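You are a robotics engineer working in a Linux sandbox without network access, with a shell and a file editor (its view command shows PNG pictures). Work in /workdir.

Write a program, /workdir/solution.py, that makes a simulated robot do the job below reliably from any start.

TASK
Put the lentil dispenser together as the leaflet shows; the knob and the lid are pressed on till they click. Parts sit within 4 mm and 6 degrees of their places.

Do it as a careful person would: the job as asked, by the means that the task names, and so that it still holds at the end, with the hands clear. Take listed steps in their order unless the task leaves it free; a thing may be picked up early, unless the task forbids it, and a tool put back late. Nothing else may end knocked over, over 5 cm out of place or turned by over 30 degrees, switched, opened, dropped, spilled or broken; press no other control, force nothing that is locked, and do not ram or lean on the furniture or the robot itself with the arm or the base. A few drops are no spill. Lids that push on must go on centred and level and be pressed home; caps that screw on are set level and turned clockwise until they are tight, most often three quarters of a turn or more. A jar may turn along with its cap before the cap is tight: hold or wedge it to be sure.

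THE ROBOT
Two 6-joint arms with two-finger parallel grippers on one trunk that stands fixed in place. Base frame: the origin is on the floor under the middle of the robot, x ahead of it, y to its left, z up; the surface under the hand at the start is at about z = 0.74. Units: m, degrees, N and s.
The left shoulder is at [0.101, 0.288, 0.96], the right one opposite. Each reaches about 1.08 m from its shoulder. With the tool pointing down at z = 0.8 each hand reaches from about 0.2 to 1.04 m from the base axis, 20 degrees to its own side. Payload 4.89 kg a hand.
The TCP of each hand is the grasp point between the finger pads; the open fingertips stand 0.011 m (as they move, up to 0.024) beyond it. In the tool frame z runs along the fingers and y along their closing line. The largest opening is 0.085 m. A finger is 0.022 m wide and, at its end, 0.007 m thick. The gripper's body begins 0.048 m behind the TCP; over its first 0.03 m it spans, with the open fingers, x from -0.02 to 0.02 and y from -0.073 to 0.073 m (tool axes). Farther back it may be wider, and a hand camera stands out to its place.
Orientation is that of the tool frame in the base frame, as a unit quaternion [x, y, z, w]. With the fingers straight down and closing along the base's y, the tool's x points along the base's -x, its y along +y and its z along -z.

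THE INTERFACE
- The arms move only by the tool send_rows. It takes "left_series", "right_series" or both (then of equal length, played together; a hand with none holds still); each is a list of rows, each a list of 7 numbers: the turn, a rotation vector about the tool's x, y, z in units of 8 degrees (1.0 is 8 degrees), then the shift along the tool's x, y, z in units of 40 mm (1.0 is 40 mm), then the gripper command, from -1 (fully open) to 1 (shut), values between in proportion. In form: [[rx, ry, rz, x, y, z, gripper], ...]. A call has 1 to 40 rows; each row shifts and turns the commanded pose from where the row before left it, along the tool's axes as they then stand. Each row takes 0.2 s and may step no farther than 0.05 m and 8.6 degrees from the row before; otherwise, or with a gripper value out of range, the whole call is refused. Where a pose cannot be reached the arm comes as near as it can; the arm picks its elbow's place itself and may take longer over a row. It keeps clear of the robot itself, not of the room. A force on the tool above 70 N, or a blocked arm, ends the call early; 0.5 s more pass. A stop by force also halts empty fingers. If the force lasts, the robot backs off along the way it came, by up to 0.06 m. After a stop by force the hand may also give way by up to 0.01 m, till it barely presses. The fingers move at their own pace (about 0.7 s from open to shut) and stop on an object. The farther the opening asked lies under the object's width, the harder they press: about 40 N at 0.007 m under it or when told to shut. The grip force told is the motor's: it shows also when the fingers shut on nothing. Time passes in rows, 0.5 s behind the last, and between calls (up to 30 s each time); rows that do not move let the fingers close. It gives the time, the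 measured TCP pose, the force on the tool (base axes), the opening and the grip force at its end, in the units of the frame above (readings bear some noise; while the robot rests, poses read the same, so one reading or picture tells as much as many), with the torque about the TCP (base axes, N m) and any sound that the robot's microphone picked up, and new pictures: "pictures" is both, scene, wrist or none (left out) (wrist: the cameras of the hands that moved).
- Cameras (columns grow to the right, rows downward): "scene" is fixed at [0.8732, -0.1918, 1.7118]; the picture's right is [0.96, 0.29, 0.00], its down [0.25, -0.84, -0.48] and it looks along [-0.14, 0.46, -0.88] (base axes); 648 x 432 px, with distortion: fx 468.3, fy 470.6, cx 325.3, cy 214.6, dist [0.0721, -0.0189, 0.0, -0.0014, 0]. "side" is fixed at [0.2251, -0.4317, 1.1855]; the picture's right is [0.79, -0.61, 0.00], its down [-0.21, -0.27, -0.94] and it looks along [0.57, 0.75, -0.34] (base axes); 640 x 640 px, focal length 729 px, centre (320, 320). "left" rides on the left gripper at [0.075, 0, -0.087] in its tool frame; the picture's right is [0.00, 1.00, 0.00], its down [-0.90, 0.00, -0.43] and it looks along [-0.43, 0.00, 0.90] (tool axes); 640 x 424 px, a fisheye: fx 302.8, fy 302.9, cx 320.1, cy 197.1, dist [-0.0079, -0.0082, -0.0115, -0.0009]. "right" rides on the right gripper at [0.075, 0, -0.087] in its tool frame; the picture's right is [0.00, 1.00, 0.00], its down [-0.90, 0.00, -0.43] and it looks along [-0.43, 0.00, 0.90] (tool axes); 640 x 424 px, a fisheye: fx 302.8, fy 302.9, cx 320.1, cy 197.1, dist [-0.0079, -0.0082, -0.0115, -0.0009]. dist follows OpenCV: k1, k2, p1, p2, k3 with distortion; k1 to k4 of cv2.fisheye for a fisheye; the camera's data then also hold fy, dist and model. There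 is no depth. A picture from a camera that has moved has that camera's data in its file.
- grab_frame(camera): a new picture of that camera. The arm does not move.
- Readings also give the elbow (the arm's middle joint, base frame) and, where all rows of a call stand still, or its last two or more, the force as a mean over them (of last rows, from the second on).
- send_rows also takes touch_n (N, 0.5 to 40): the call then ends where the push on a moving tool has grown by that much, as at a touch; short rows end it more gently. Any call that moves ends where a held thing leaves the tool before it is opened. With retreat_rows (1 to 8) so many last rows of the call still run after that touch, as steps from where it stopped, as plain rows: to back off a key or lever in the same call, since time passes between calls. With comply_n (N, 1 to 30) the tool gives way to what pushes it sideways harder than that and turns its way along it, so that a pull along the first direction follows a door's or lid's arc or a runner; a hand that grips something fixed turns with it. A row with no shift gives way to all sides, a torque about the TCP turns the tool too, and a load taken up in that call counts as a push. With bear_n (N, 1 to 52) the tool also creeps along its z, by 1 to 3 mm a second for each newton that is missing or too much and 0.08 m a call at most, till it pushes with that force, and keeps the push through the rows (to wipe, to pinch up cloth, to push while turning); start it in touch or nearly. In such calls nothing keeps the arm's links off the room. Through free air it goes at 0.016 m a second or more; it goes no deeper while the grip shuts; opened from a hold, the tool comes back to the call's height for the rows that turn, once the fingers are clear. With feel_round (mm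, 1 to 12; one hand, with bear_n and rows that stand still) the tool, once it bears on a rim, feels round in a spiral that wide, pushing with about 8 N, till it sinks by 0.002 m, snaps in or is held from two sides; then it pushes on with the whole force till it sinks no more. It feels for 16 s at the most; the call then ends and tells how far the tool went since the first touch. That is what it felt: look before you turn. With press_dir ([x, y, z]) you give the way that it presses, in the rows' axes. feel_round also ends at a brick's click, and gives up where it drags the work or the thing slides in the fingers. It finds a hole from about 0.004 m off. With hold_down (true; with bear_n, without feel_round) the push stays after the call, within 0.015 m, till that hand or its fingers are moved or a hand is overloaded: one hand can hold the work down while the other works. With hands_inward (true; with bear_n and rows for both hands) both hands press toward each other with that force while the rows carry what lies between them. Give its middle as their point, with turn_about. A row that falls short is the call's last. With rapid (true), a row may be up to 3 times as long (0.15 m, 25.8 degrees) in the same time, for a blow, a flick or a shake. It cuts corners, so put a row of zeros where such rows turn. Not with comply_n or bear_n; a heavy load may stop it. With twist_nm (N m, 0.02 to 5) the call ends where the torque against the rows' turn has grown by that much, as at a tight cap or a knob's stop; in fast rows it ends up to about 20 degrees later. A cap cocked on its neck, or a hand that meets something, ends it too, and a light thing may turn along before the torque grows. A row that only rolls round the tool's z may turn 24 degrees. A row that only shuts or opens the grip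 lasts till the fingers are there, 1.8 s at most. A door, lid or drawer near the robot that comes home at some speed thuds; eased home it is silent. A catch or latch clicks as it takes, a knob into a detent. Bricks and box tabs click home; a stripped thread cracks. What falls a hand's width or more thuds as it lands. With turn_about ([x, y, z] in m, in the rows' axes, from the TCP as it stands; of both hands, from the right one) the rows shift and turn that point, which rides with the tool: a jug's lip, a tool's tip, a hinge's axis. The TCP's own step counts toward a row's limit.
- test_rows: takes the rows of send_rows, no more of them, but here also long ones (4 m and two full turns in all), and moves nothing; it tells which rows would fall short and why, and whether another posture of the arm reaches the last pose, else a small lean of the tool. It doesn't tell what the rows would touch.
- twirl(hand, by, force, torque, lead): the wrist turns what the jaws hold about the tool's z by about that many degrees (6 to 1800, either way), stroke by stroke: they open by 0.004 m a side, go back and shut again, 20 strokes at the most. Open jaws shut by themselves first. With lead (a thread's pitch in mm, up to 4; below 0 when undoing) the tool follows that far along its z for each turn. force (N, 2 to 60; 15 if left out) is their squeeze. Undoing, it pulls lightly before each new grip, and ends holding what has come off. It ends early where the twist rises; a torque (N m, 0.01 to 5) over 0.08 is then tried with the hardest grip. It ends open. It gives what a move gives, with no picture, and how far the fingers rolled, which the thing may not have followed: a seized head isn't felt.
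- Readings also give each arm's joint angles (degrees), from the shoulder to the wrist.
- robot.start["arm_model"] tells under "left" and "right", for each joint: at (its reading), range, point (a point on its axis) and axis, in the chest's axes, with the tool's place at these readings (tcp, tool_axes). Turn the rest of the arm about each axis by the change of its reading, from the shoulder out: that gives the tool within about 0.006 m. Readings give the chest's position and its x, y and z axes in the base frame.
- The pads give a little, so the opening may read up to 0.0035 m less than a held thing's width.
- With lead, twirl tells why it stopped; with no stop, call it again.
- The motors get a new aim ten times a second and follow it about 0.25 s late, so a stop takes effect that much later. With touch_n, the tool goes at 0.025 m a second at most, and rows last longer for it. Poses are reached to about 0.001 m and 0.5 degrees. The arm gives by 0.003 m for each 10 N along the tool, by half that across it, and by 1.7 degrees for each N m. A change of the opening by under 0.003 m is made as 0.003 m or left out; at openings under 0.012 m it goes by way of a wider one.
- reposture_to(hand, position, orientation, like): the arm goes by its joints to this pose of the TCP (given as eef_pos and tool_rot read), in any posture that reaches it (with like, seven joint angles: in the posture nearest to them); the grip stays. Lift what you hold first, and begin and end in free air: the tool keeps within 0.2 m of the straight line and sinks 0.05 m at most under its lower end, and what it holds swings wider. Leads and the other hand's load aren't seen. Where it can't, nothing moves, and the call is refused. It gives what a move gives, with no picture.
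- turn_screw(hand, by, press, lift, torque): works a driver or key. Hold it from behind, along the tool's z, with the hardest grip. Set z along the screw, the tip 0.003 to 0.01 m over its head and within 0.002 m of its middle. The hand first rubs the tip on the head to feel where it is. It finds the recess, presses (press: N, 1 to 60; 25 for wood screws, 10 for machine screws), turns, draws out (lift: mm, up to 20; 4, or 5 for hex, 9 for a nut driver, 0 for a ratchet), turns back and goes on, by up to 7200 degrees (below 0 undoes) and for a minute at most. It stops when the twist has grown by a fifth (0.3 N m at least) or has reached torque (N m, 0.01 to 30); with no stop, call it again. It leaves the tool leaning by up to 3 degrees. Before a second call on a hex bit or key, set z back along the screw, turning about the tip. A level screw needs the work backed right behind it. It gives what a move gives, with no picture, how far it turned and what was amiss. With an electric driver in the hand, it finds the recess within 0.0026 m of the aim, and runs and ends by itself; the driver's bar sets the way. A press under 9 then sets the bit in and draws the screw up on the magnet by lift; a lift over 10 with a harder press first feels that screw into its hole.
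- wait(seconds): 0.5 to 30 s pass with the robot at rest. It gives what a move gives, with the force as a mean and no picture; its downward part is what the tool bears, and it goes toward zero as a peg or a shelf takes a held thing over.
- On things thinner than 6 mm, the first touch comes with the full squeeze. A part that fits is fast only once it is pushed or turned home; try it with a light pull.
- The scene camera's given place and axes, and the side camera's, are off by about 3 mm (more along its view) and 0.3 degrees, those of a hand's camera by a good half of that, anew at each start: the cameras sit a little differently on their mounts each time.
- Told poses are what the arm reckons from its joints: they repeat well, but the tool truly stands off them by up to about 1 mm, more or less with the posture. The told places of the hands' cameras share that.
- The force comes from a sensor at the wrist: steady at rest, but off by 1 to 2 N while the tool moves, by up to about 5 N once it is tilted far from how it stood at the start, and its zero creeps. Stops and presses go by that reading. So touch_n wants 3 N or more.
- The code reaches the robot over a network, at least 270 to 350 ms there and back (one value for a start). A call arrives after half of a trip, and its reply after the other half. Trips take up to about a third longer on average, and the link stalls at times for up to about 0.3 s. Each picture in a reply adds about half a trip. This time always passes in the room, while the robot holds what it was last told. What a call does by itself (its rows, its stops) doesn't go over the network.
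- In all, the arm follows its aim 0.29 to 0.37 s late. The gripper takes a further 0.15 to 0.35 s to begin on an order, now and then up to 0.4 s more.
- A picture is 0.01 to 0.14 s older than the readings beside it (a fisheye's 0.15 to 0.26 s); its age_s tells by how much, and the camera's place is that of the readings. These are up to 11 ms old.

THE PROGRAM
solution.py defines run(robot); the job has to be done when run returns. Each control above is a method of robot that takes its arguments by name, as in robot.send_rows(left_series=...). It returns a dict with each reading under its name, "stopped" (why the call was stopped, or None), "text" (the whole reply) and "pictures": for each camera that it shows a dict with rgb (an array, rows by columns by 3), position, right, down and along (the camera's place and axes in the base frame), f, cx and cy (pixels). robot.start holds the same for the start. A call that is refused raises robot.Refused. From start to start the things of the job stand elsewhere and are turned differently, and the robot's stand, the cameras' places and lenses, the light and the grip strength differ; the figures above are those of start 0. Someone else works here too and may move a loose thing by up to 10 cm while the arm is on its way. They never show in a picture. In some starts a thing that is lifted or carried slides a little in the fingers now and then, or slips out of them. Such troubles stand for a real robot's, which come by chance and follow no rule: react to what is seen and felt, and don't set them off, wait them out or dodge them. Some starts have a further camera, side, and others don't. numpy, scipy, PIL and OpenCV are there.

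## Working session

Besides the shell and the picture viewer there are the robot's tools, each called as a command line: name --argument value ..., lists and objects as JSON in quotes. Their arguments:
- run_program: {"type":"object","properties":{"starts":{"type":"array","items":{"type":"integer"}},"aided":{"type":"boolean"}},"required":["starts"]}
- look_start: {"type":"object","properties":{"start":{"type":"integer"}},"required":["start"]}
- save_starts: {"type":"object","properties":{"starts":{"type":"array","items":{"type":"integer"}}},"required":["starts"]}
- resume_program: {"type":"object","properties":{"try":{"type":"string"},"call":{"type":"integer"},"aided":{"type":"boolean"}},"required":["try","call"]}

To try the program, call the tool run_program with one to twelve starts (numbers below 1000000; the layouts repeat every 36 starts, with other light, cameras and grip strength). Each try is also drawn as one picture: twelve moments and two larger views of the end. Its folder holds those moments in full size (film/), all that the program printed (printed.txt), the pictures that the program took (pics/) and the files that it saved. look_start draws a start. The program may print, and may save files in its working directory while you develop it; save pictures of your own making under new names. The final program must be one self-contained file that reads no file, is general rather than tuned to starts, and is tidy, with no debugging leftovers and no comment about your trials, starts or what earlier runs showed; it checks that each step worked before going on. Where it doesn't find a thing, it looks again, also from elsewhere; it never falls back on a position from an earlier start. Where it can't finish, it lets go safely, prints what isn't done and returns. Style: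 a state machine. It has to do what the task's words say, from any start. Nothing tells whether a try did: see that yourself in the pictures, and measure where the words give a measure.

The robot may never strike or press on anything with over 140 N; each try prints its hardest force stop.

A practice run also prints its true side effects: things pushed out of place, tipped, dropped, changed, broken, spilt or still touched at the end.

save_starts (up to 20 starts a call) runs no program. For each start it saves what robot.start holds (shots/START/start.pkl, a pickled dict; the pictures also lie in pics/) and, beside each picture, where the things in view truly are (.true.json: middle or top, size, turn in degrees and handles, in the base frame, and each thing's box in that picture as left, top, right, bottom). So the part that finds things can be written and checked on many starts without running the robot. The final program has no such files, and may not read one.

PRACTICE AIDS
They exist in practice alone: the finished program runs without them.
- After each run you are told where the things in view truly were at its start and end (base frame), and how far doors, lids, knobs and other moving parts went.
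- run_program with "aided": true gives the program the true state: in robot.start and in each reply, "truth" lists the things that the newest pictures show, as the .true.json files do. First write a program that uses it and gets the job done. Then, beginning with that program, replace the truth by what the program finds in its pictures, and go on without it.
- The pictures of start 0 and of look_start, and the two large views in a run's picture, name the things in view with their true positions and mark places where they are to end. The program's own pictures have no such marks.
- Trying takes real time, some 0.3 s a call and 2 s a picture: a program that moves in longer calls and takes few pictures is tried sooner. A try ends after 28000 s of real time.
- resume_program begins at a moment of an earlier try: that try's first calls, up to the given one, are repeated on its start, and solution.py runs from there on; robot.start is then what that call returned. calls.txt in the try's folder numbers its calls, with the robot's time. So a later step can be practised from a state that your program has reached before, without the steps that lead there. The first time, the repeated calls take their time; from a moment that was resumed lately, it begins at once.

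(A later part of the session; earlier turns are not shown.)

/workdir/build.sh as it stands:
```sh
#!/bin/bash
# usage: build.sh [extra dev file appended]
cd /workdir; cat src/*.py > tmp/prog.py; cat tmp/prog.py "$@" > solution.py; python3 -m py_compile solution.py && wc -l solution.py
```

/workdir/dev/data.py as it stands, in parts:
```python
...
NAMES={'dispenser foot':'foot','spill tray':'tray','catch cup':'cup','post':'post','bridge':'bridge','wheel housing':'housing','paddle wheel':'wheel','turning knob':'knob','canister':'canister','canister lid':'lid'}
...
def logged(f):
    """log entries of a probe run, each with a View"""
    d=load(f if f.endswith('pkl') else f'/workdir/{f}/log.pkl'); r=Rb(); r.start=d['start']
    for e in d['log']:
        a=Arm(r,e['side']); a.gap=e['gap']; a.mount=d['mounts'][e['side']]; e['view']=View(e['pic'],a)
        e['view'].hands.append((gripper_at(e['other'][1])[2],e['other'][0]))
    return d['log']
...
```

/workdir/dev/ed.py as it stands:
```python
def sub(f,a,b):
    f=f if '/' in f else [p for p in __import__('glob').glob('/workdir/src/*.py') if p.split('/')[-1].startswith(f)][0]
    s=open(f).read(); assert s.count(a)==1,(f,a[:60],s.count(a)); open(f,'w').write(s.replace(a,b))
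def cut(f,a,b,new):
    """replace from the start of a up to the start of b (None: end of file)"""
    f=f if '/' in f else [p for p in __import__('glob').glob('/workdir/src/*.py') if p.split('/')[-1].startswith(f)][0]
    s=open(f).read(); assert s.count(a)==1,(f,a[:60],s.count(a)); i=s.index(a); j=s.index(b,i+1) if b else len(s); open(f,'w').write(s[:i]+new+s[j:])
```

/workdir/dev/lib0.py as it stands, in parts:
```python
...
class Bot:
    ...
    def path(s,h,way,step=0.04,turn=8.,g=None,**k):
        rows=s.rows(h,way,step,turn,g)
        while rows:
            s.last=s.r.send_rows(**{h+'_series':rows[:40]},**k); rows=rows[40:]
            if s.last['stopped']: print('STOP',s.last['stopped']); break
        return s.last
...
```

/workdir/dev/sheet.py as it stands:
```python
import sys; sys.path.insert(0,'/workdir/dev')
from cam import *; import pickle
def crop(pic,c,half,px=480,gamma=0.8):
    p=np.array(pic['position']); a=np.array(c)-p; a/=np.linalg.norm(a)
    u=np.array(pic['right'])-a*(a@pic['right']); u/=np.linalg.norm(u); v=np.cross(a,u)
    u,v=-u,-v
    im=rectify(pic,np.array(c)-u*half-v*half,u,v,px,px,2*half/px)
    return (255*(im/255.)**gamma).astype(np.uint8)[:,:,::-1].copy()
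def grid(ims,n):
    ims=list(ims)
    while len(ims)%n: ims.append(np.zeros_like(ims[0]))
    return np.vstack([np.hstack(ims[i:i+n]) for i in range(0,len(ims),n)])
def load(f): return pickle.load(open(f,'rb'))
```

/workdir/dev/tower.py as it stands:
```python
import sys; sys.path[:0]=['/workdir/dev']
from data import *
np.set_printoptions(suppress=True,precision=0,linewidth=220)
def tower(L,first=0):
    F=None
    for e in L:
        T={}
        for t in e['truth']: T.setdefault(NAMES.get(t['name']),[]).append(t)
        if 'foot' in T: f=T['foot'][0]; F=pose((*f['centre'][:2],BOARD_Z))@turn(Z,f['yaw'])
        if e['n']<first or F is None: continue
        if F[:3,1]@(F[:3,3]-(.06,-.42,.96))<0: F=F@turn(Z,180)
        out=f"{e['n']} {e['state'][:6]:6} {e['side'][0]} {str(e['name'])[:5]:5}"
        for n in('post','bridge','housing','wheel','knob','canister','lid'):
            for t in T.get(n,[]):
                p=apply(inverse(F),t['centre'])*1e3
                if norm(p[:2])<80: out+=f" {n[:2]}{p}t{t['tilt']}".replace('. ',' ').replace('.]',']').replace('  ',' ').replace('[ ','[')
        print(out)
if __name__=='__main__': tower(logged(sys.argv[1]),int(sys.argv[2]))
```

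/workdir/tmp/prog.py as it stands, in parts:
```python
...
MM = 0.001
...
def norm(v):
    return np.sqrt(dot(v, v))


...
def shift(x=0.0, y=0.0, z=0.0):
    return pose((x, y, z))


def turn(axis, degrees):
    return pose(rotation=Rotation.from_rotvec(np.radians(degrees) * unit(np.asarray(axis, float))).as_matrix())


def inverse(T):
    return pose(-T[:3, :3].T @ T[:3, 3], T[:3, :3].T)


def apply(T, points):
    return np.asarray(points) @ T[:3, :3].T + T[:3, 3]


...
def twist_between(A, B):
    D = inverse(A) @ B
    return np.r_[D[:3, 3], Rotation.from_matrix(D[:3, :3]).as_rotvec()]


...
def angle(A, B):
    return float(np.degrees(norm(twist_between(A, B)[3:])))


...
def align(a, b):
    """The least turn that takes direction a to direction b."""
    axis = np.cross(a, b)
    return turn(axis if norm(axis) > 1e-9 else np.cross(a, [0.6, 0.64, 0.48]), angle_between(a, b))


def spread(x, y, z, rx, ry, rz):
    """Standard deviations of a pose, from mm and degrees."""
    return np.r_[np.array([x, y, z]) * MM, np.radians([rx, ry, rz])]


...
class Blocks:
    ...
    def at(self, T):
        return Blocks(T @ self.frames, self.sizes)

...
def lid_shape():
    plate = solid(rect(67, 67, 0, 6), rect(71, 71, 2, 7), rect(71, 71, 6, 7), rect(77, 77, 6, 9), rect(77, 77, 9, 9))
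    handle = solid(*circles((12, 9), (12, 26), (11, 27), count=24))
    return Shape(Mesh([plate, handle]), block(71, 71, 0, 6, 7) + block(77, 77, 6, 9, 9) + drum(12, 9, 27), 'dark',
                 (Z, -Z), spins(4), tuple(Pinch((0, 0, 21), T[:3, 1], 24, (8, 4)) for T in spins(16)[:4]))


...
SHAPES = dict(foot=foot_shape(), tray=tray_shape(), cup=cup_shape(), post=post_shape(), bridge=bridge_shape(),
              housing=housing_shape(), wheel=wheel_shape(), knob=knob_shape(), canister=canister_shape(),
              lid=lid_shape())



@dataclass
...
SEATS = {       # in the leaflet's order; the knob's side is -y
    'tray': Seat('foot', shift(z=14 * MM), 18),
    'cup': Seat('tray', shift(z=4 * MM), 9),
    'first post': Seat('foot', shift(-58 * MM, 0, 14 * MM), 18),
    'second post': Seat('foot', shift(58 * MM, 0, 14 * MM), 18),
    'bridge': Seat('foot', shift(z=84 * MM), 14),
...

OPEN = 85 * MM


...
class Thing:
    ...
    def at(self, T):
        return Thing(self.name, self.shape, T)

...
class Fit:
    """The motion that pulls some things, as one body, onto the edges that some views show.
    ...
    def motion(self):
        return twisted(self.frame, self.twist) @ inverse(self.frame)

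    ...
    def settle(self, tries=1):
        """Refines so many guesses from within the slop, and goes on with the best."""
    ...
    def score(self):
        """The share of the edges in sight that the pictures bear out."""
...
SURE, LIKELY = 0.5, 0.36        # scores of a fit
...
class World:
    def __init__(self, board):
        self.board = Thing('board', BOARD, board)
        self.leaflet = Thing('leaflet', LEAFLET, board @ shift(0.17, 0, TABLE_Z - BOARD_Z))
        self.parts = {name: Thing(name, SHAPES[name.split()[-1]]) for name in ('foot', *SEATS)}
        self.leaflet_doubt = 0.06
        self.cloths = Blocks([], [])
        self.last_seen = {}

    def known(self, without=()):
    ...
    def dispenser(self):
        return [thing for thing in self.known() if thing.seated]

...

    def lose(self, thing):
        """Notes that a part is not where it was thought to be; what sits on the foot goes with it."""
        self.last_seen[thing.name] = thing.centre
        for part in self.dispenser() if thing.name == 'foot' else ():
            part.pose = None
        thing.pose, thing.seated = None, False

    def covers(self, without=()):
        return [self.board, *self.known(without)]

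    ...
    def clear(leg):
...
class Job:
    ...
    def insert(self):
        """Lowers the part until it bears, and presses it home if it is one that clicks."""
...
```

```bash
cd /workdir
python3 - <<'E'
import sys; sys.path.insert(0,'dev')
from ed import *
sub('b',"""OPEN = 85 * MM
""","""HEAD = ('bridge', 'housing', 'wheel', 'knob', 'canister', 'lid')       # what the posts bear
LEANS = ((0, 0), (-3.5, -10), (0, -6.5), (3.5, 3.5))                    # in which posts and head can come to rest


def leaning(posts, head):
    \"\"\"The head's motion in the foot's frame when, by the play in the sockets, the posts and it lean back so far.\"\"\"
    return shift(z=14 * MM) @ turn(X, -posts) @ shift(z=84 * MM) @ turn(X, posts - head) @ shift(z=-98 * MM)


OPEN = 85 * MM
""")
sub('b',"""              lid=lid_shape())


""","""              lid=lid_shape())

""")
sub('e',"""        self.last_seen = {}
""","""        self.sway = np.eye(4)       # how the head stands off upright, in the foot's frame
        self.last_seen = {}

    @property
    def foot(self):
        return self.parts['foot']
""")
cut('e',"    def lose(self, thing):","    def covers(",'''    def upright(self, thing):
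        """A part's pose in the dispenser when that stands straight."""
        seat = SEATS.get(thing.name)
        return self.upright(self.parts[seat.carrier]) @ seat.place if seat else thing.pose

    def swayed(self, thing, sway):
        """A part's pose in the dispenser when the head stands off upright by this motion."""
        T = self.upright(thing)
        if thing.name in HEAD:
            return self.foot.pose @ sway @ inverse(self.foot.pose) @ T
        return T @ align(Z, apply(sway, 98 * MM * Z) - 14 * MM * Z) if thing.shape is SHAPES['post'] else T

    def arrange(self):
        """Brings the seated parts in line with the foot's pose and the sway."""
        for part in self.parts.values():
            if part.seated:
                part.pose = self.swayed(part, self.sway)

    def measure_dispenser(self, views, doubt):
        """Fits the foot with what lies on it, then the head; tells whether either is seen. doubt is in mm."""
        parts = self.dispenser()
        head = [part for part in parts if part.name in HEAD]
        base = parts[:3] if head else parts
        slop = spread(doubt, doubt, doubt / 2, 0.1, 0.1, doubt / 2)
        fit = Fit(base, slop, views, self.covers(base)).settle(int(4 * doubt))
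        seen = fit.score() > LIKELY
        if seen:
            self.foot.pose = fit.pose
        if head:
            slop = spread(1, 1, 0.5, 1.2, 0.3, 0.7) * (1 if seen else doubt)
            fits = [Fit([part.at(self.swayed(part, sway)) for part in head], slop, views, self.covers(head),
                        self.foot.pose @ sway @ shift(z=98 * MM)).settle(6)
                    for sway in (self.sway, *starmap(leaning, LEANS))]
            fit = max(fits, key=lambda fit: fit.score() + 0.03 * (fit is fits[0]))
            if fit.score() > LIKELY:
                seen, self.sway = True, inverse(self.foot.pose) @ fit.pose @ inverse(SEATS['bridge'].place)
        self.arrange()
        return seen

    def lose(self, thing):
        """Notes that a part is not where it was thought to be; what sits on the foot goes with it."""
        self.last_seen[thing.name] = thing.at(thing.pose)
        for part in self.dispenser() if thing is self.foot else ():
            part.pose = None
        thing.pose, thing.seated = None, False

''')
E
./build.sh; cat > dev/t_sway.py <<'E'
import sys; sys.path[:0]=['/workdir/dev']
from data import *
np.set_printoptions(suppress=True,precision=1,linewidth=220)
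def err(p,T):
    c=[t for t in T if NAMES.get(t['name'])==p.name.split()[-1]]
    if not c: return ''
    t=min(c,key=lambda t:norm(np.array(t['centre'])-p.centre)); return f" {p.name[:4]}{(p.centre-t['centre'])*1e3}t{t['tilt']}"
import prog
_s=Fit.settle; SC=[]
def st(self,n=1): _s(self,n); SC.append(self.score()); return self
Fit.settle=st
for run in sys.argv[1:]:
  for e in logged('runs/'+run):
    if 'bridge' not in e['seated'] or e['state'] not in('aim','check','hold_housing'): continue
    W=World(e['board'])
    for k,p in e['poses'].items(): W.parts[k].pose=p; W.parts[k].seated=k in e['seated']
    if e['state']=='check' and e['name']=='knob': W.parts['knob'].seated=True
    if e['in_hand'] is not None and e['state']=='aim': W.parts[e['name']].pose=e['view'].tool@e['in_hand']
    SC.clear(); t0=time.time(); ok=W.measure_dispenser([e['view']],4 if e['name']=='knob' else 2); w=twist_between(shift(z=.098),W.sway@shift(z=.098))
    top=[p for p in W.dispenser() if p.name in('bridge','housing','canister','lid')][-1]
    print(e['n'],e['state'][:5],e['side'][0],e['name'][:5],ok,np.round(SC,2)*100,np.r_[w[:3]*1e3,np.degrees(w[3:])],err(W.foot,e['truth']),err(top,e['truth']),'old',err(top.at(e['after'][top.name]),e['truth']) if e.get('after',{}).get(top.name) is not None else '',f'{time.time()-t0:.1f}s')
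E
python3 dev/t_sway.py 016_start9 017_start24; ls runs/021_start24 runs/019* runs/020*
```

```text
2003 solution.py
353 aim l housi True [59. 67. 67. 22. 48. 26.] [ 0.4 -0.3 -0.   0.1 -0.  -0. ]  foot[-0.5 -0.9  0.1]t0  brid[-0.6 -1.3  0. ]t0 old  brid[-0.4 -1.2  0. ]t0 0.3s
368 check l housi True [62. 60. 60. 28. 53. 37.] [ 0.3  0.1  0.  -0.3 -0.   0. ]  foot[-0.9 -1.3  0. ]t0  brid[-0.6 -0.6  0. ]t0 old  brid[-0.8 -0.5  0.1]t0 0.2s
379 aim l wheel True [73. 67. 67. 25. 36. 35.] [ 0.9  0.2 -0.  -0.4  0.2 -0.1]  foot[-0.7  0.2  0.4]t0  hous[-0.  -0.7  0.4]t0 old  hous[-0.2 -0.7  0.5]t0 0.4s
391 check l wheel True [72. 68. 68. 17. 33. 28.] [ 0.5  0.2  0.  -0.2  0.1 -0.1]  foot[-1.   0.6  0.7]t0  hous[-0.3 -0.   0.7]t0 old  hous[-0.4  0.   0.8]t0 0.4s
405 aim r knob True [57.  0.  0.  0.  0.  0.] [0. 0. 0. 0. 0. 0.]  foot[-2.2  0.3  0.8]t0  hous[-1.8  0.2  0.8]t0 old  0.1s
409 aim r knob True [52.  0.  0.  0.  0.  0.] [0. 0. 0. 0. 0. 0.]  foot[-2.   0.5  0.9]t0  hous[-1.6  0.4  0.9]t0 old  hous[-0.4  0.   0.8]t0 0.1s
421 check r knob True [55.  0.  0.  0.  0.  0.] [0. 0. 0. 0. 0. 0.]  foot[1.4 0.  1.2]t0  hous[ 1.8 -0.1  1.2]t0 old  hous[-0.4  0.   0.8]t0 0.1s
434 aim r knob False [0. 0. 0. 0. 0. 0.] [0. 0. 0. 0. 0. 0.]  foot[-0.8  0.2  0.8]t0  hous[-0.4  0.   0.8]t0 old  0.0s
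436 aim r knob False [0. 0. 0. 0. 0. 0.] [0. 0. 0. 0. 0. 0.]  foot[-0.8  0.2  0.8]t0  hous[-0.4  0.   0.8]t0 old  hous[-0.4  0.   0.8]t0 0.0s
448 check r knob False [0. 0. 0. 0. 0. 0.] [0. 0. 0. 0. 0. 0.]  foot[-0.8  0.2  0.8]t0  hous[-0.4  0.   0.8]t0 old  hous[-0.4  0.   0.8]t0 0.0s
469 aim r knob False [0. 0. 0. 0. 0. 0.] [0. 0. 0. 0. 0. 0.]  foot[-0.8  0.2  0.8]t0  hous[-0.4  0.   0.8]t0 old  0.0s
474 aim r knob False [0. 0. 0. 0. 0. 0.] [0. 0. 0. 0. 0. 0.]  foot[-0.8  0.2  0.8]t0  hous[-0.4  0.   0.8]t0 old  hous[-0.4  0.   0.8]t0 0.0s
487 check r knob False [0. 0. 0. 0. 0. 0.] [0. 0. 0. 0. 0. 0.]  foot[-0.8  0.2  0.8]t0  hous[-0.4  0.   0.8]t0 old  hous[-0.4  0.   0.8]t0 0.0s
503 aim r knob False [0. 0. 0. 0. 0. 0.] [0. 0. 0. 0. 0. 0.]  foot[-0.8  0.2  0.8]t0  hous[-0.4  0.   0.8]t0 old  0.0s
506 aim r knob False [0. 0. 0. 0. 0. 0.] [0. 0. 0. 0. 0. 0.]  foot[-0.8  0.2  0.8]t0  hous[-0.4  0.   0.8]t0 old  hous[-0.4  0.   0.8]t0 0.0s
518 check r knob False [0. 0. 0. 0. 0. 0.] [0. 0. 0. 0. 0. 0.]  foot[-0.8  0.2  0.8]t0  hous[-0.4  0.   0.8]t0 old  hous[-0.4  0.   0.8]t0 0.0s
539 aim r knob True [53.  0.  0.  0.  0.  0.] [0. 0. 0. 0. 0. 0.]  foot[1.6 0.1 1.1]t0  hous[2.  0.  1.1]t0 old  0.1s
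542 aim r knob True [49.  0.  0.  0.  0.  0.] [0. 0. 0. 0. 0. 0.]  foot[-2.   0.3  0.8]t0  hous[-1.6  0.1  0.8]t0 old  hous[-0.4  0.   0.8]t0 0.1s
554 check r knob True [55.  0.  0.  0.  0.  0.] [0. 0. 0. 0. 0. 0.]  foot[1.5 0.  1.2]t0  hous[ 1.9 -0.1  1.2]t0 old  hous[-0.4  0.   0.8]t0 0.1s
156 aim l housi True [58. 37. 37. 42. 41. 30.] [ 0.2 -3.6  0.1  9.7 -0.   0. ]  foot[ 1.2  1.1 -0.2]t0  brid[-1.1 -0.7  0. ]t0 old  brid[-1.3 -0.9 -0.1]t0 0.3s
167 check l housi True [61. 67. 67. 25. 55. 35.] [ 0.2  0.1  0.  -0.3 -0.   0.1]  foot[-1.8 -1.1 -0.2]t0  brid[-1.4 -1.2 -0.1]t0 old  brid[-1.5 -1.3 -0. ]t0 0.2s
181 aim l wheel True [74. 62. 62. 25. 40. 34.] [-1.1 -0.7  0.2 -0.4 -0.1  0.1]  foot[-0.7 -1.8  0.2]t0  hous[-0.6 -1.1  0.3]t0 old  hous[-0.3 -1.1  0.4]t0 0.4s
192 check l wheel True [75. 65. 65. 18. 41. 27.] [-0.8 -0.4 -0.1  0.1 -0.1 -0. ]  foot[-0.8 -1.9  0.5]t0  hous[-0.6 -1.3  0.5]t0 old  hous[-0.5 -1.4  0.5]t0 0.4s
204 hold_ l knob True [51. 39. 39. 36. 45. 26.] [-1.  -1.5 -0.1  5.9 -0.  -1. ]  foot[2.8 0.6 0.6]t0  hous[-0.2 -0.9  0.3]t0 old  hous[ 0.5 -0.2  0.7]t0 0.7s
209 aim r knob True [59. 55. 55. 27. 30. 45.] [ 0.3  0.4  0.6 -0.3 -0.1  0. ]  foot[ 2.  -1.3 -2.2]t0  hous[ 3.4 -1.1 -1.6]t0 old  0.5s
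211 aim r knob True [59. 49. 49. 26. 26. 40.] [ 0.2  0.4  0.5 -0.3  0.  -0.1]  foot[ 2.2 -1.3 -2.4]t0  hous[ 3.7 -1.1 -1.8]t0 old  hous[ 4.4 -0.1 -2.1]t0 0.5s
227 check l knob True [52. 22. 22. 34. 23. 22.] [0. 0. 0. 0. 0. 0.]  foot[ 1.8  2.  -1.7]t0  hous[ 8.6  7.1 -1.7]t9 old  0.7s
runs/019_start24:
calls.txt
film
film.png
log.pkl
pics
printed.txt
solution.py

runs/020_start24:
calls.txt
film
film.png
log.pkl
pics
printed.txt
solution.py

runs/021_start24:
calls.txt
film
film.png
log.pkl
pics
printed.txt
solution.py
```

```bash
cd /workdir; cat > tmp/t2.py <<'E'
import sys; sys.path[:0]=['/workdir/dev']
from data import *
L=logged('runs/017_start24'); ims=[]
for e in L:
    if e['n'] in(156,204,211,227):
        ims.append((255*(e['pic']['rgb']/255.)**.7).astype(np.uint8)[:,:,::-1])
cv2.imwrite('tmp/v.png',np.vstack([np.hstack(ims[:2]),np.hstack(ims[2:4])]))
for r in('019','020','021'):
    d=load(f'/workdir/runs/{r}_start24/log.pkl'); print(r,[(e['n'],e['state'],e['side'],e['name']) for e in d['log']])
E
python3 tmp/t2.py; python3 dev/tower.py runs/017_start24 190
```

```text
019 [(224, 'approach', 'left', 'canister'), (227, 'grasp', 'left', 'canister')]
020 [(224, 'approach', 'left', 'canister'), (230, 'grasp', 'left', 'canister'), (236, 'aim', 'left', 'canister'), (241, 'aim', 'left', 'canister'), (253, 'check', 'left', 'canister'), (257, 'approach', 'left', 'lid'), (260, 'grasp', 'left', 'lid'), (266, 'aim', 'left', 'lid')]
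021 [(224, 'approach', 'left', 'canister'), (227, 'grasp', 'left', 'canister'), (233, 'aim', 'left', 'canister'), (235, 'aim', 'left', 'canister'), (244, 'check', 'left', 'canister'), (246, 'approach', 'left', 'lid'), (252, 'grasp', 'left', 'lid'), (258, 'aim', 'left', 'lid'), (273, 'check', 'left', 'lid')]
192 check  l wheel po[-58  0 56]t0 po[58 -0 56]t0 br[-0 0 94]t0 ho[-1 -1 123]t0 wh[-0 -7 131]t90
195 approa r knob  po[-58  0 56]t0 po[58 -0 56]t0 br[-0 0 94]t0 ho[-1 -1 123]t0 wh[-0 -7 131]t90
198 grasp  r knob  po[-58  0 56]t0 po[58 -0 56]t0 br[-0 0 94]t0 ho[-1 -1 123]t0 wh[-0 -7 131]t90
204 hold_h l knob  po[-58  0 56]t0 po[58 -0 56]t0 br[-0 0 94]t0 ho[-1 -1 123]t0 wh[-0 -7 131]t90
209 aim    r knob  po[-58  0 56]t0 po[58 -0 56]t0 br[-0 0 94]t0 ho[-1 -1 123]t0 wh[-0 -7 131]t90 kn[-1 -68 133]t90
211 aim    r knob  po[-58  0 56]t0 po[58 -0 56]t0 br[-0 0 94]t0 ho[-1 -1 123]t0 wh[1 -8 131]t90 kn[1 -68 130]t89
227 check  l knob  po[-57 -1 56]t3 po[58 -2 56]t3 br[-0 -4 94]t9 ho[0 -9 123]t9 wh[-0 -14 130]t99 kn[-0 -50 124]t99
231 search l knob  po[-57 -1 56]t3 po[58 -2 56]t3 br[-0 -4 94]t9 ho[0 -9 123]t9 wh[-0 -14 130]t99 kn[-0 -50 124]t99
233 search l knob  po[-57 -1 56]t3 po[58 -2 56]t3 br[-0 -4 94]t9 ho[0 -9 123]t9 wh[-0 -14 130]t99 kn[-0 -50 124]t99
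235 search l knob  po[-57 -1 56]t3 po[58 -2 56]t3 br[-0 -4 94]t9 ho[0 -9 123]t9 wh[-0 -14 130]t99 kn[-0 -50 124]t99
238 approa r knob  po[-57 -1 56]t3 po[58 -2 56]t3 br[-0 -4 94]t9 ho[0 -9 123]t9 wh[-0 -14 130]t99 kn[-0 -50 124]t99
243 search l knob  po[-57 -1 56]t3 po[58 -2 56]t3 br[-0 -4 94]t9 ho[0 -9 123]t9 wh[-0 -14 130]t99 kn[-0 -50 124]t99
245 search l knob  po[-57 -1 56]t3 po[58 -2 56]t3 br[-0 -4 94]t9 ho[0 -9 123]t9 wh[-0 -14 130]t99 kn[-0 -50 124]t99
247 search l knob  po[-57 -1 56]t3 po[58 -2 56]t3 br[-0 -4 94]t9 ho[0 -9 123]t9 wh[-0 -14 130]t99 kn[-0 -50 124]t99
```

View /workdir/tmp/v.png

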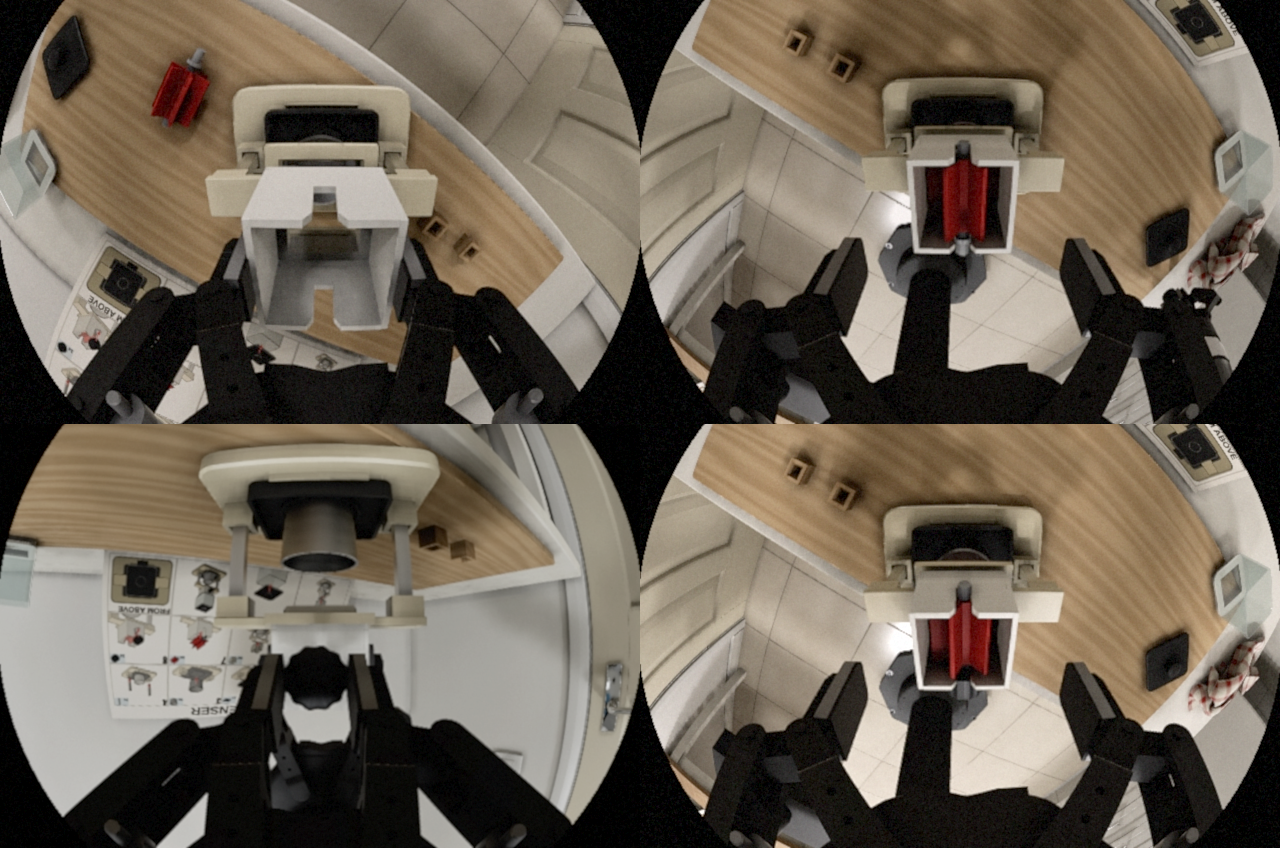

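```bash
cd /workdir; python3 - <<'E'
import sys; sys.path.insert(0,'dev')
from ed import *
cut('e',"    def measure_dispenser(","    def lose(",'''    def measure_dispenser(self, views, doubt):
        """Fits the seated parts to the views, for each way that they may lean; tells whether they are seen.

        doubt is in mm. Once the knob weighs on the head, that is also fitted by itself.
        """
        parts = self.dispenser()
        head = [part for part in parts if part.name in HEAD]
        sways = [self.sway] + [T for T in starmap(leaning, LEANS) if head and angle(T, self.sway) > 1]
        slop = spread(doubt, doubt, doubt / 2, 0.1, 0.1, doubt / 2)
        fits = [Fit([part.at(self.swayed(part, sway)) for part in parts], slop, views, self.covers(parts))
                for sway in sways]
        scores = [fit.settle(int(4 * doubt)).score() + 0.04 * (fit is fits[0]) for fit in fits]
        best = int(np.argmax(scores))
        if scores[best] < LIKELY:
            return False
        self.foot.pose, self.sway = fits[best].pose, sways[best]
        self.arrange()
        if self.parts['knob'].seated:
            hinge = self.foot.pose @ self.sway @ shift(z=98 * MM)
            fit = Fit(head, spread(1, 1, 0.5, 1, 0.3, 0.7), views, self.covers(head), hinge).settle(8)
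            self.sway = inverse(self.foot.pose) @ fit.pose @ inverse(SEATS['bridge'].place)
            self.arrange()
        return True

''')
sub('dev/t_sway.py',"W.parts['knob'].seated=True","W.parts['knob'].seated=True\n    if run[:3]=='016' and e['n']>400: continue\n    if e['n']==227: W.foot.pose=[x for x in LL if x['n']==204][0]['after']['foot']")
sub('dev/t_sway.py',"  for e in logged('runs/'+run):","  LL=logged('runs/'+run)\n  for e in LL:")
sub('dev/t_sway.py',"4 if e['name']=='knob' else 2","4 if e['side']=='right' else 2")
E
./build.sh; python3 dev/t_sway.py 016_start9 017_start24 020_start24 021_start24
```

```text
2006 solution.py
353 aim l housi True [57. 44. 48. 41.] [0. 0. 0. 0. 0. 0.]  foot[-0.7 -1.2 -0.1]t0  brid[-0.5 -1.2 -0.1]t0 old  brid[-0.4 -1.2  0. ]t0 0.7s
368 check l housi True [57. 51. 55. 47.] [0. 0. 0. 0. 0. 0.]  foot[-0.9 -1.5  0. ]t0  brid[-0.8 -0.5  0. ]t0 old  brid[-0.8 -0.5  0.1]t0 0.6s
379 aim l wheel True [67. 34. 45. 43.] [0. 0. 0. 0. 0. 0.]  foot[-0.5 -0.6  0.5]t0  hous[-0.2 -0.7  0.5]t0 old  hous[-0.2 -0.7  0.5]t0 0.7s
391 check l wheel True [69. 32. 46. 39.] [0. 0. 0. 0. 0. 0.]  foot[-0.8  0.2  0.8]t0  hous[-0.4  0.   0.8]t0 old  hous[-0.4  0.   0.8]t0 0.6s
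156 aim l housi True [57. 41. 50. 42.] [0. 0. 0. 0. 0. 0.]  foot[-1.4 -0.9 -0.1]t0  brid[-1.3 -0.9 -0.1]t0 old  brid[-1.3 -0.9 -0.1]t0 0.7s
167 check l housi True [58. 44. 56. 42.] [0. 0. 0. 0. 0. 0.]  foot[-1.7 -1.2 -0. ]t0  brid[-1.5 -1.3 -0. ]t0 old  brid[-1.5 -1.3 -0. ]t0 0.7s
181 aim l wheel True [63. 34. 48. 45.] [0. 0. 0. 0. 0. 0.]  foot[-1.3 -1.2  0.5]t0  hous[-0.3 -1.1  0.5]t0 old  hous[-0.3 -1.1  0.4]t0 0.7s
192 check l wheel True [69. 33. 49. 40.] [0. 0. 0. 0. 0. 0.]  foot[-1.4 -1.5  0.5]t0  hous[-0.5 -1.4  0.5]t0 old  hous[-0.5 -1.4  0.5]t0 0.6s
204 hold_ l knob True [49. 37. 51. 39.] [0. 0. 0. 0. 0. 0.]  foot[-0.3 -0.3  0.7]t0  hous[ 0.5 -0.2  0.7]t0 old  hous[ 0.5 -0.2  0.7]t0 1.0s
209 aim r knob True [51. 44. 47. 51.] [0. 0. 0. 0. 0. 0.]  foot[ 1.8 -1.5 -1.8]t0  hous[ 2.7 -1.4 -1.8]t0 old  1.7s
211 aim r knob True [52. 42. 48. 50.] [0. 0. 0. 0. 0. 0.]  foot[ 3.5 -0.2 -2.1]t0  hous[ 4.4 -0.2 -2.1]t0 old  hous[ 4.4 -0.1 -2.1]t0 1.6s
227 check l knob True [39. 54. 41. 34. 56.] [ 0.1 -5.1 -0.2  9.4 -0.   0.1]  foot[ 0.4 -0.1  0.4]t0  hous[-0.4 -0.1 -0.1]t9 old  1.2s
236 aim l canis True [53. 33. 40. 29. 51.] [ 0.1  0.1 -0.   0.3  0.1 -0. ]  foot[-1.4 -1.2  0.4]t0  hous[-1.5 -1.4  0.4]t0 old  1.1s
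241 aim l canis True [47. 29. 35. 29. 45.] [ 0.1 -0.   0.   0.6  0.1  0. ]  foot[-1.3 -1.2  0.2]t0  hous[-1.6 -1.6  0.2]t0 old  1.1s
253 check l canis True [47. 37. 44. 35. 42.] [ 0.1 -0.1 -0.  -0.   0.   0.1]  foot[-1.6 -1.   0. ]t0  hous[-1.8 -1.3  0. ]t0 old  1.0s
266 aim l lid True [28. 48. 38. 20. 57.] [ 0.1 -5.  -0.1 10.1  0.1 -0.1]  foot[2.2 0.4 0.6]t0  cani[-2.5 -1.   0.2]t8 old  0.9s
233 aim l canis True [53. 31. 40. 29. 52.] [ 0.1  0.1 -0.   0.4  0.   0.1]  foot[-1.4 -1.3  0.1]t0  hous[-1.5 -1.4  0.1]t0 old  1.0s
235 aim l canis True [50. 32. 41. 32. 45.] [ 0.1  0.1  0.1  0.6  0.  -0. ]  foot[-1.4 -1.1  0.1]t0  hous[-1.6 -1.3  0.2]t0 old  1.0s
244 check l canis True [47. 37. 40. 32. 42.] [ 0. -0. -0.  0. -0.  0.]  foot[-1.7 -1.2 -0.1]t0  hous[-1.9 -1.3 -0.1]t0 old  1.0s
258 aim l lid True [62. 48. 40. 38. 54.] [ 0.1  0.1  0.   0.2 -0.  -0. ]  foot[-2.3 -1.5 -0. ]t0  cani[-2.6 -0.9  0. ]t0 old  0.8s
273 check l lid True [68. 48. 46. 43. 67.] [ 0.1 -0.1 -0.  -0.  -0.   0.1]  foot[-2.7 -1.9 -0.1]t0  cani[-2.  -1.3 -0.1]t0 old  0.7s
```

```bash
cd /workdir; python3 - <<'E'
import sys; sys.path.insert(0,'dev')
from ed import *
cut('e',"    def measure_dispenser(","    def lose(",'''    def measure_dispenser(self, views, doubt):
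        """Fits the seated parts to the views, for each way that they may lean; tells whether they are seen.

        doubt is in mm. Once the knob weighs on the head, that and the foot are also fitted each by itself.
        """
        parts, top_heavy = self.dispenser(), self.parts['knob'].seated
        base, head = parts[:3], [part for part in parts if part.name in HEAD]
        sways = [self.sway] + [T for T in starmap(leaning, LEANS) if head and angle(T, self.sway) > 1]
        slop = spread(doubt, doubt, doubt / 2, 0.1, 0.1, doubt / 2)
        fits = [Fit([part.at(self.swayed(part, sway)) for part in parts], slop, views, self.covers(parts))
                for sway in sways]
        scores = [fit.settle(int(4 * doubt)).score() for fit in fits]
        best = int(np.argmax([scores[0] + (0.02 if top_heavy else 0.1), *scores[1:]]))
        if scores[best] < LIKELY:
            return False
        self.foot.pose, self.sway = fits[best].pose, sways[best]
        self.arrange()
        if top_heavy:
            hinge = self.foot.pose @ self.sway @ shift(z=98 * MM)
            bridge = Fit(head, spread(1, 1.5, 0.5, 1.5, 0.3, 0.7), views, self.covers(head), hinge).settle(12).pose
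            slop = spread(0.3, 1.5, 0.3, 0.05, 0.05, 0.3)
            self.foot.pose = Fit(base, slop, views, self.covers(base), self.foot.pose).settle(8).pose
            self.sway = inverse(self.foot.pose) @ bridge @ inverse(SEATS['bridge'].place)
            self.arrange()
        return True

''')
sub('dev/t_sway.py',"    W=World(","    if e['n']<220: continue\n    W=World(")
E
./build.sh; python3 dev/t_sway.py 017_start24 020_start24 021_start24; python3 dev/tower.py runs/020_start24 260;  python3 dev/tower.py runs/021_start24 250
```

```text
2008 solution.py
227 check l knob True [39. 54. 41. 34. 57. 56.] [ 0.1 -5.  -0.2  9.7 -0.   0.1]  foot[ 0.3 -0.2  0.4]t0  hous[-0.5 -0.2 -0.1]t9 old  1.4s
236 aim l canis True [53. 33. 40. 29. 52. 68.] [ 0.3  0.4 -0.   0.4  0.1  0. ]  foot[-1.7 -1.2  0.4]t0  hous[-1.5 -1.4  0.3]t0 old  1.2s
241 aim l canis True [47. 29. 35. 29. 45. 59.] [0.2 0.1 0.  0.7 0.1 0. ]  foot[-1.4 -1.2  0.2]t0  hous[-1.6 -1.6  0.2]t0 old  1.1s
253 check l canis True [47. 37. 44. 35. 43. 61.] [0.2 0.1 0.  0.2 0.  0.1]  foot[-1.9 -1.1  0. ]t0  hous[-1.9 -1.4  0. ]t0 old  1.1s
266 aim l lid True [28. 48. 38. 20. 58. 51.] [ 0.2 -0.9 -0.  10.1  0.1 -0.1]  foot[-1.2 -1.8  0.6]t0  cani[-2.4 -1.1  0.2]t8 old  0.9s
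233 aim l canis True [53. 31. 40. 29. 52. 63.] [ 0.2 -0.1 -0.   0.5  0.   0.1]  foot[-1.2 -1.   0.1]t0  hous[-1.5 -1.4  0.1]t0 old  1.2s
235 aim l canis True [50. 32. 41. 32. 44. 68.] [ 0.2  0.3  0.1  0.7  0.1 -0. ]  foot[-1.6 -1.1  0.1]t0  hous[-1.7 -1.4  0.2]t0 old  1.2s
244 check l canis True [47. 37. 40. 32. 42. 59.] [ 0.2 -0.1 -0.   0.1 -0.   0.1]  foot[-1.7 -1.1 -0.1]t0  hous[-1.9 -1.4 -0.1]t0 old  1.1s
258 aim l lid True [62. 48. 40. 38. 55. 72.] [ 0.2 -0.5  0.  -0.4 -0.   0. ]  foot[-2.3 -1.5 -0. ]t0  cani[-2.4 -0.7  0. ]t0 old  0.9s
273 check l lid True [68. 48. 46. 43. 67. 72.] [ 0.2 -0.3 -0.  -0.1 -0.   0.1]  foot[-2.6 -1.8 -0.1]t0  cani[-2.  -1.3 -0.1]t0 old  0.8s
260 grasp  l lid   po[-57 -1 56]t2 po[58 -2 56]t2 br[1 -3 94]t8 ho[1 -7 123]t8 wh[1 -15 130]t98 kn[1 -51 125]t98 ca[2 -16 183]t8
266 aim    l lid   po[-57 -1 56]t2 po[58 -2 56]t2 br[1 -3 94]t8 ho[1 -7 123]t8 wh[2 -16 130]t98 kn[1 -51 125]t98 ca[2 -16 183]t8 li[-0 -2 249]t0
252 grasp  l lid   po[-58  0 56]t0 po[58 -0 56]t0 br[-0 0 94]t0 ho[-0  0 123]t0 wh[0 -5 131]t90 kn[0 -41 131]t90 ca[1 -1 184]t0
258 aim    l lid   po[-58  0 56]t0 po[58 -0 56]t0 br[-0 0 94]t0 ho[-0  0 123]t0 wh[0 -5 131]t90 kn[0 -41 131]t90 ca[1 -1 184]t0 li[-0 -2 249]t0
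273 check  l lid   po[-58  0 56]t0 po[58 1 56]t0 br[-0 0 94]t0 ho[-0  0 123]t0 wh[0 -5 131]t90 kn[0 -41 131]t90 ca[0 -1 184]t0 li[0 -1 230]t0
```

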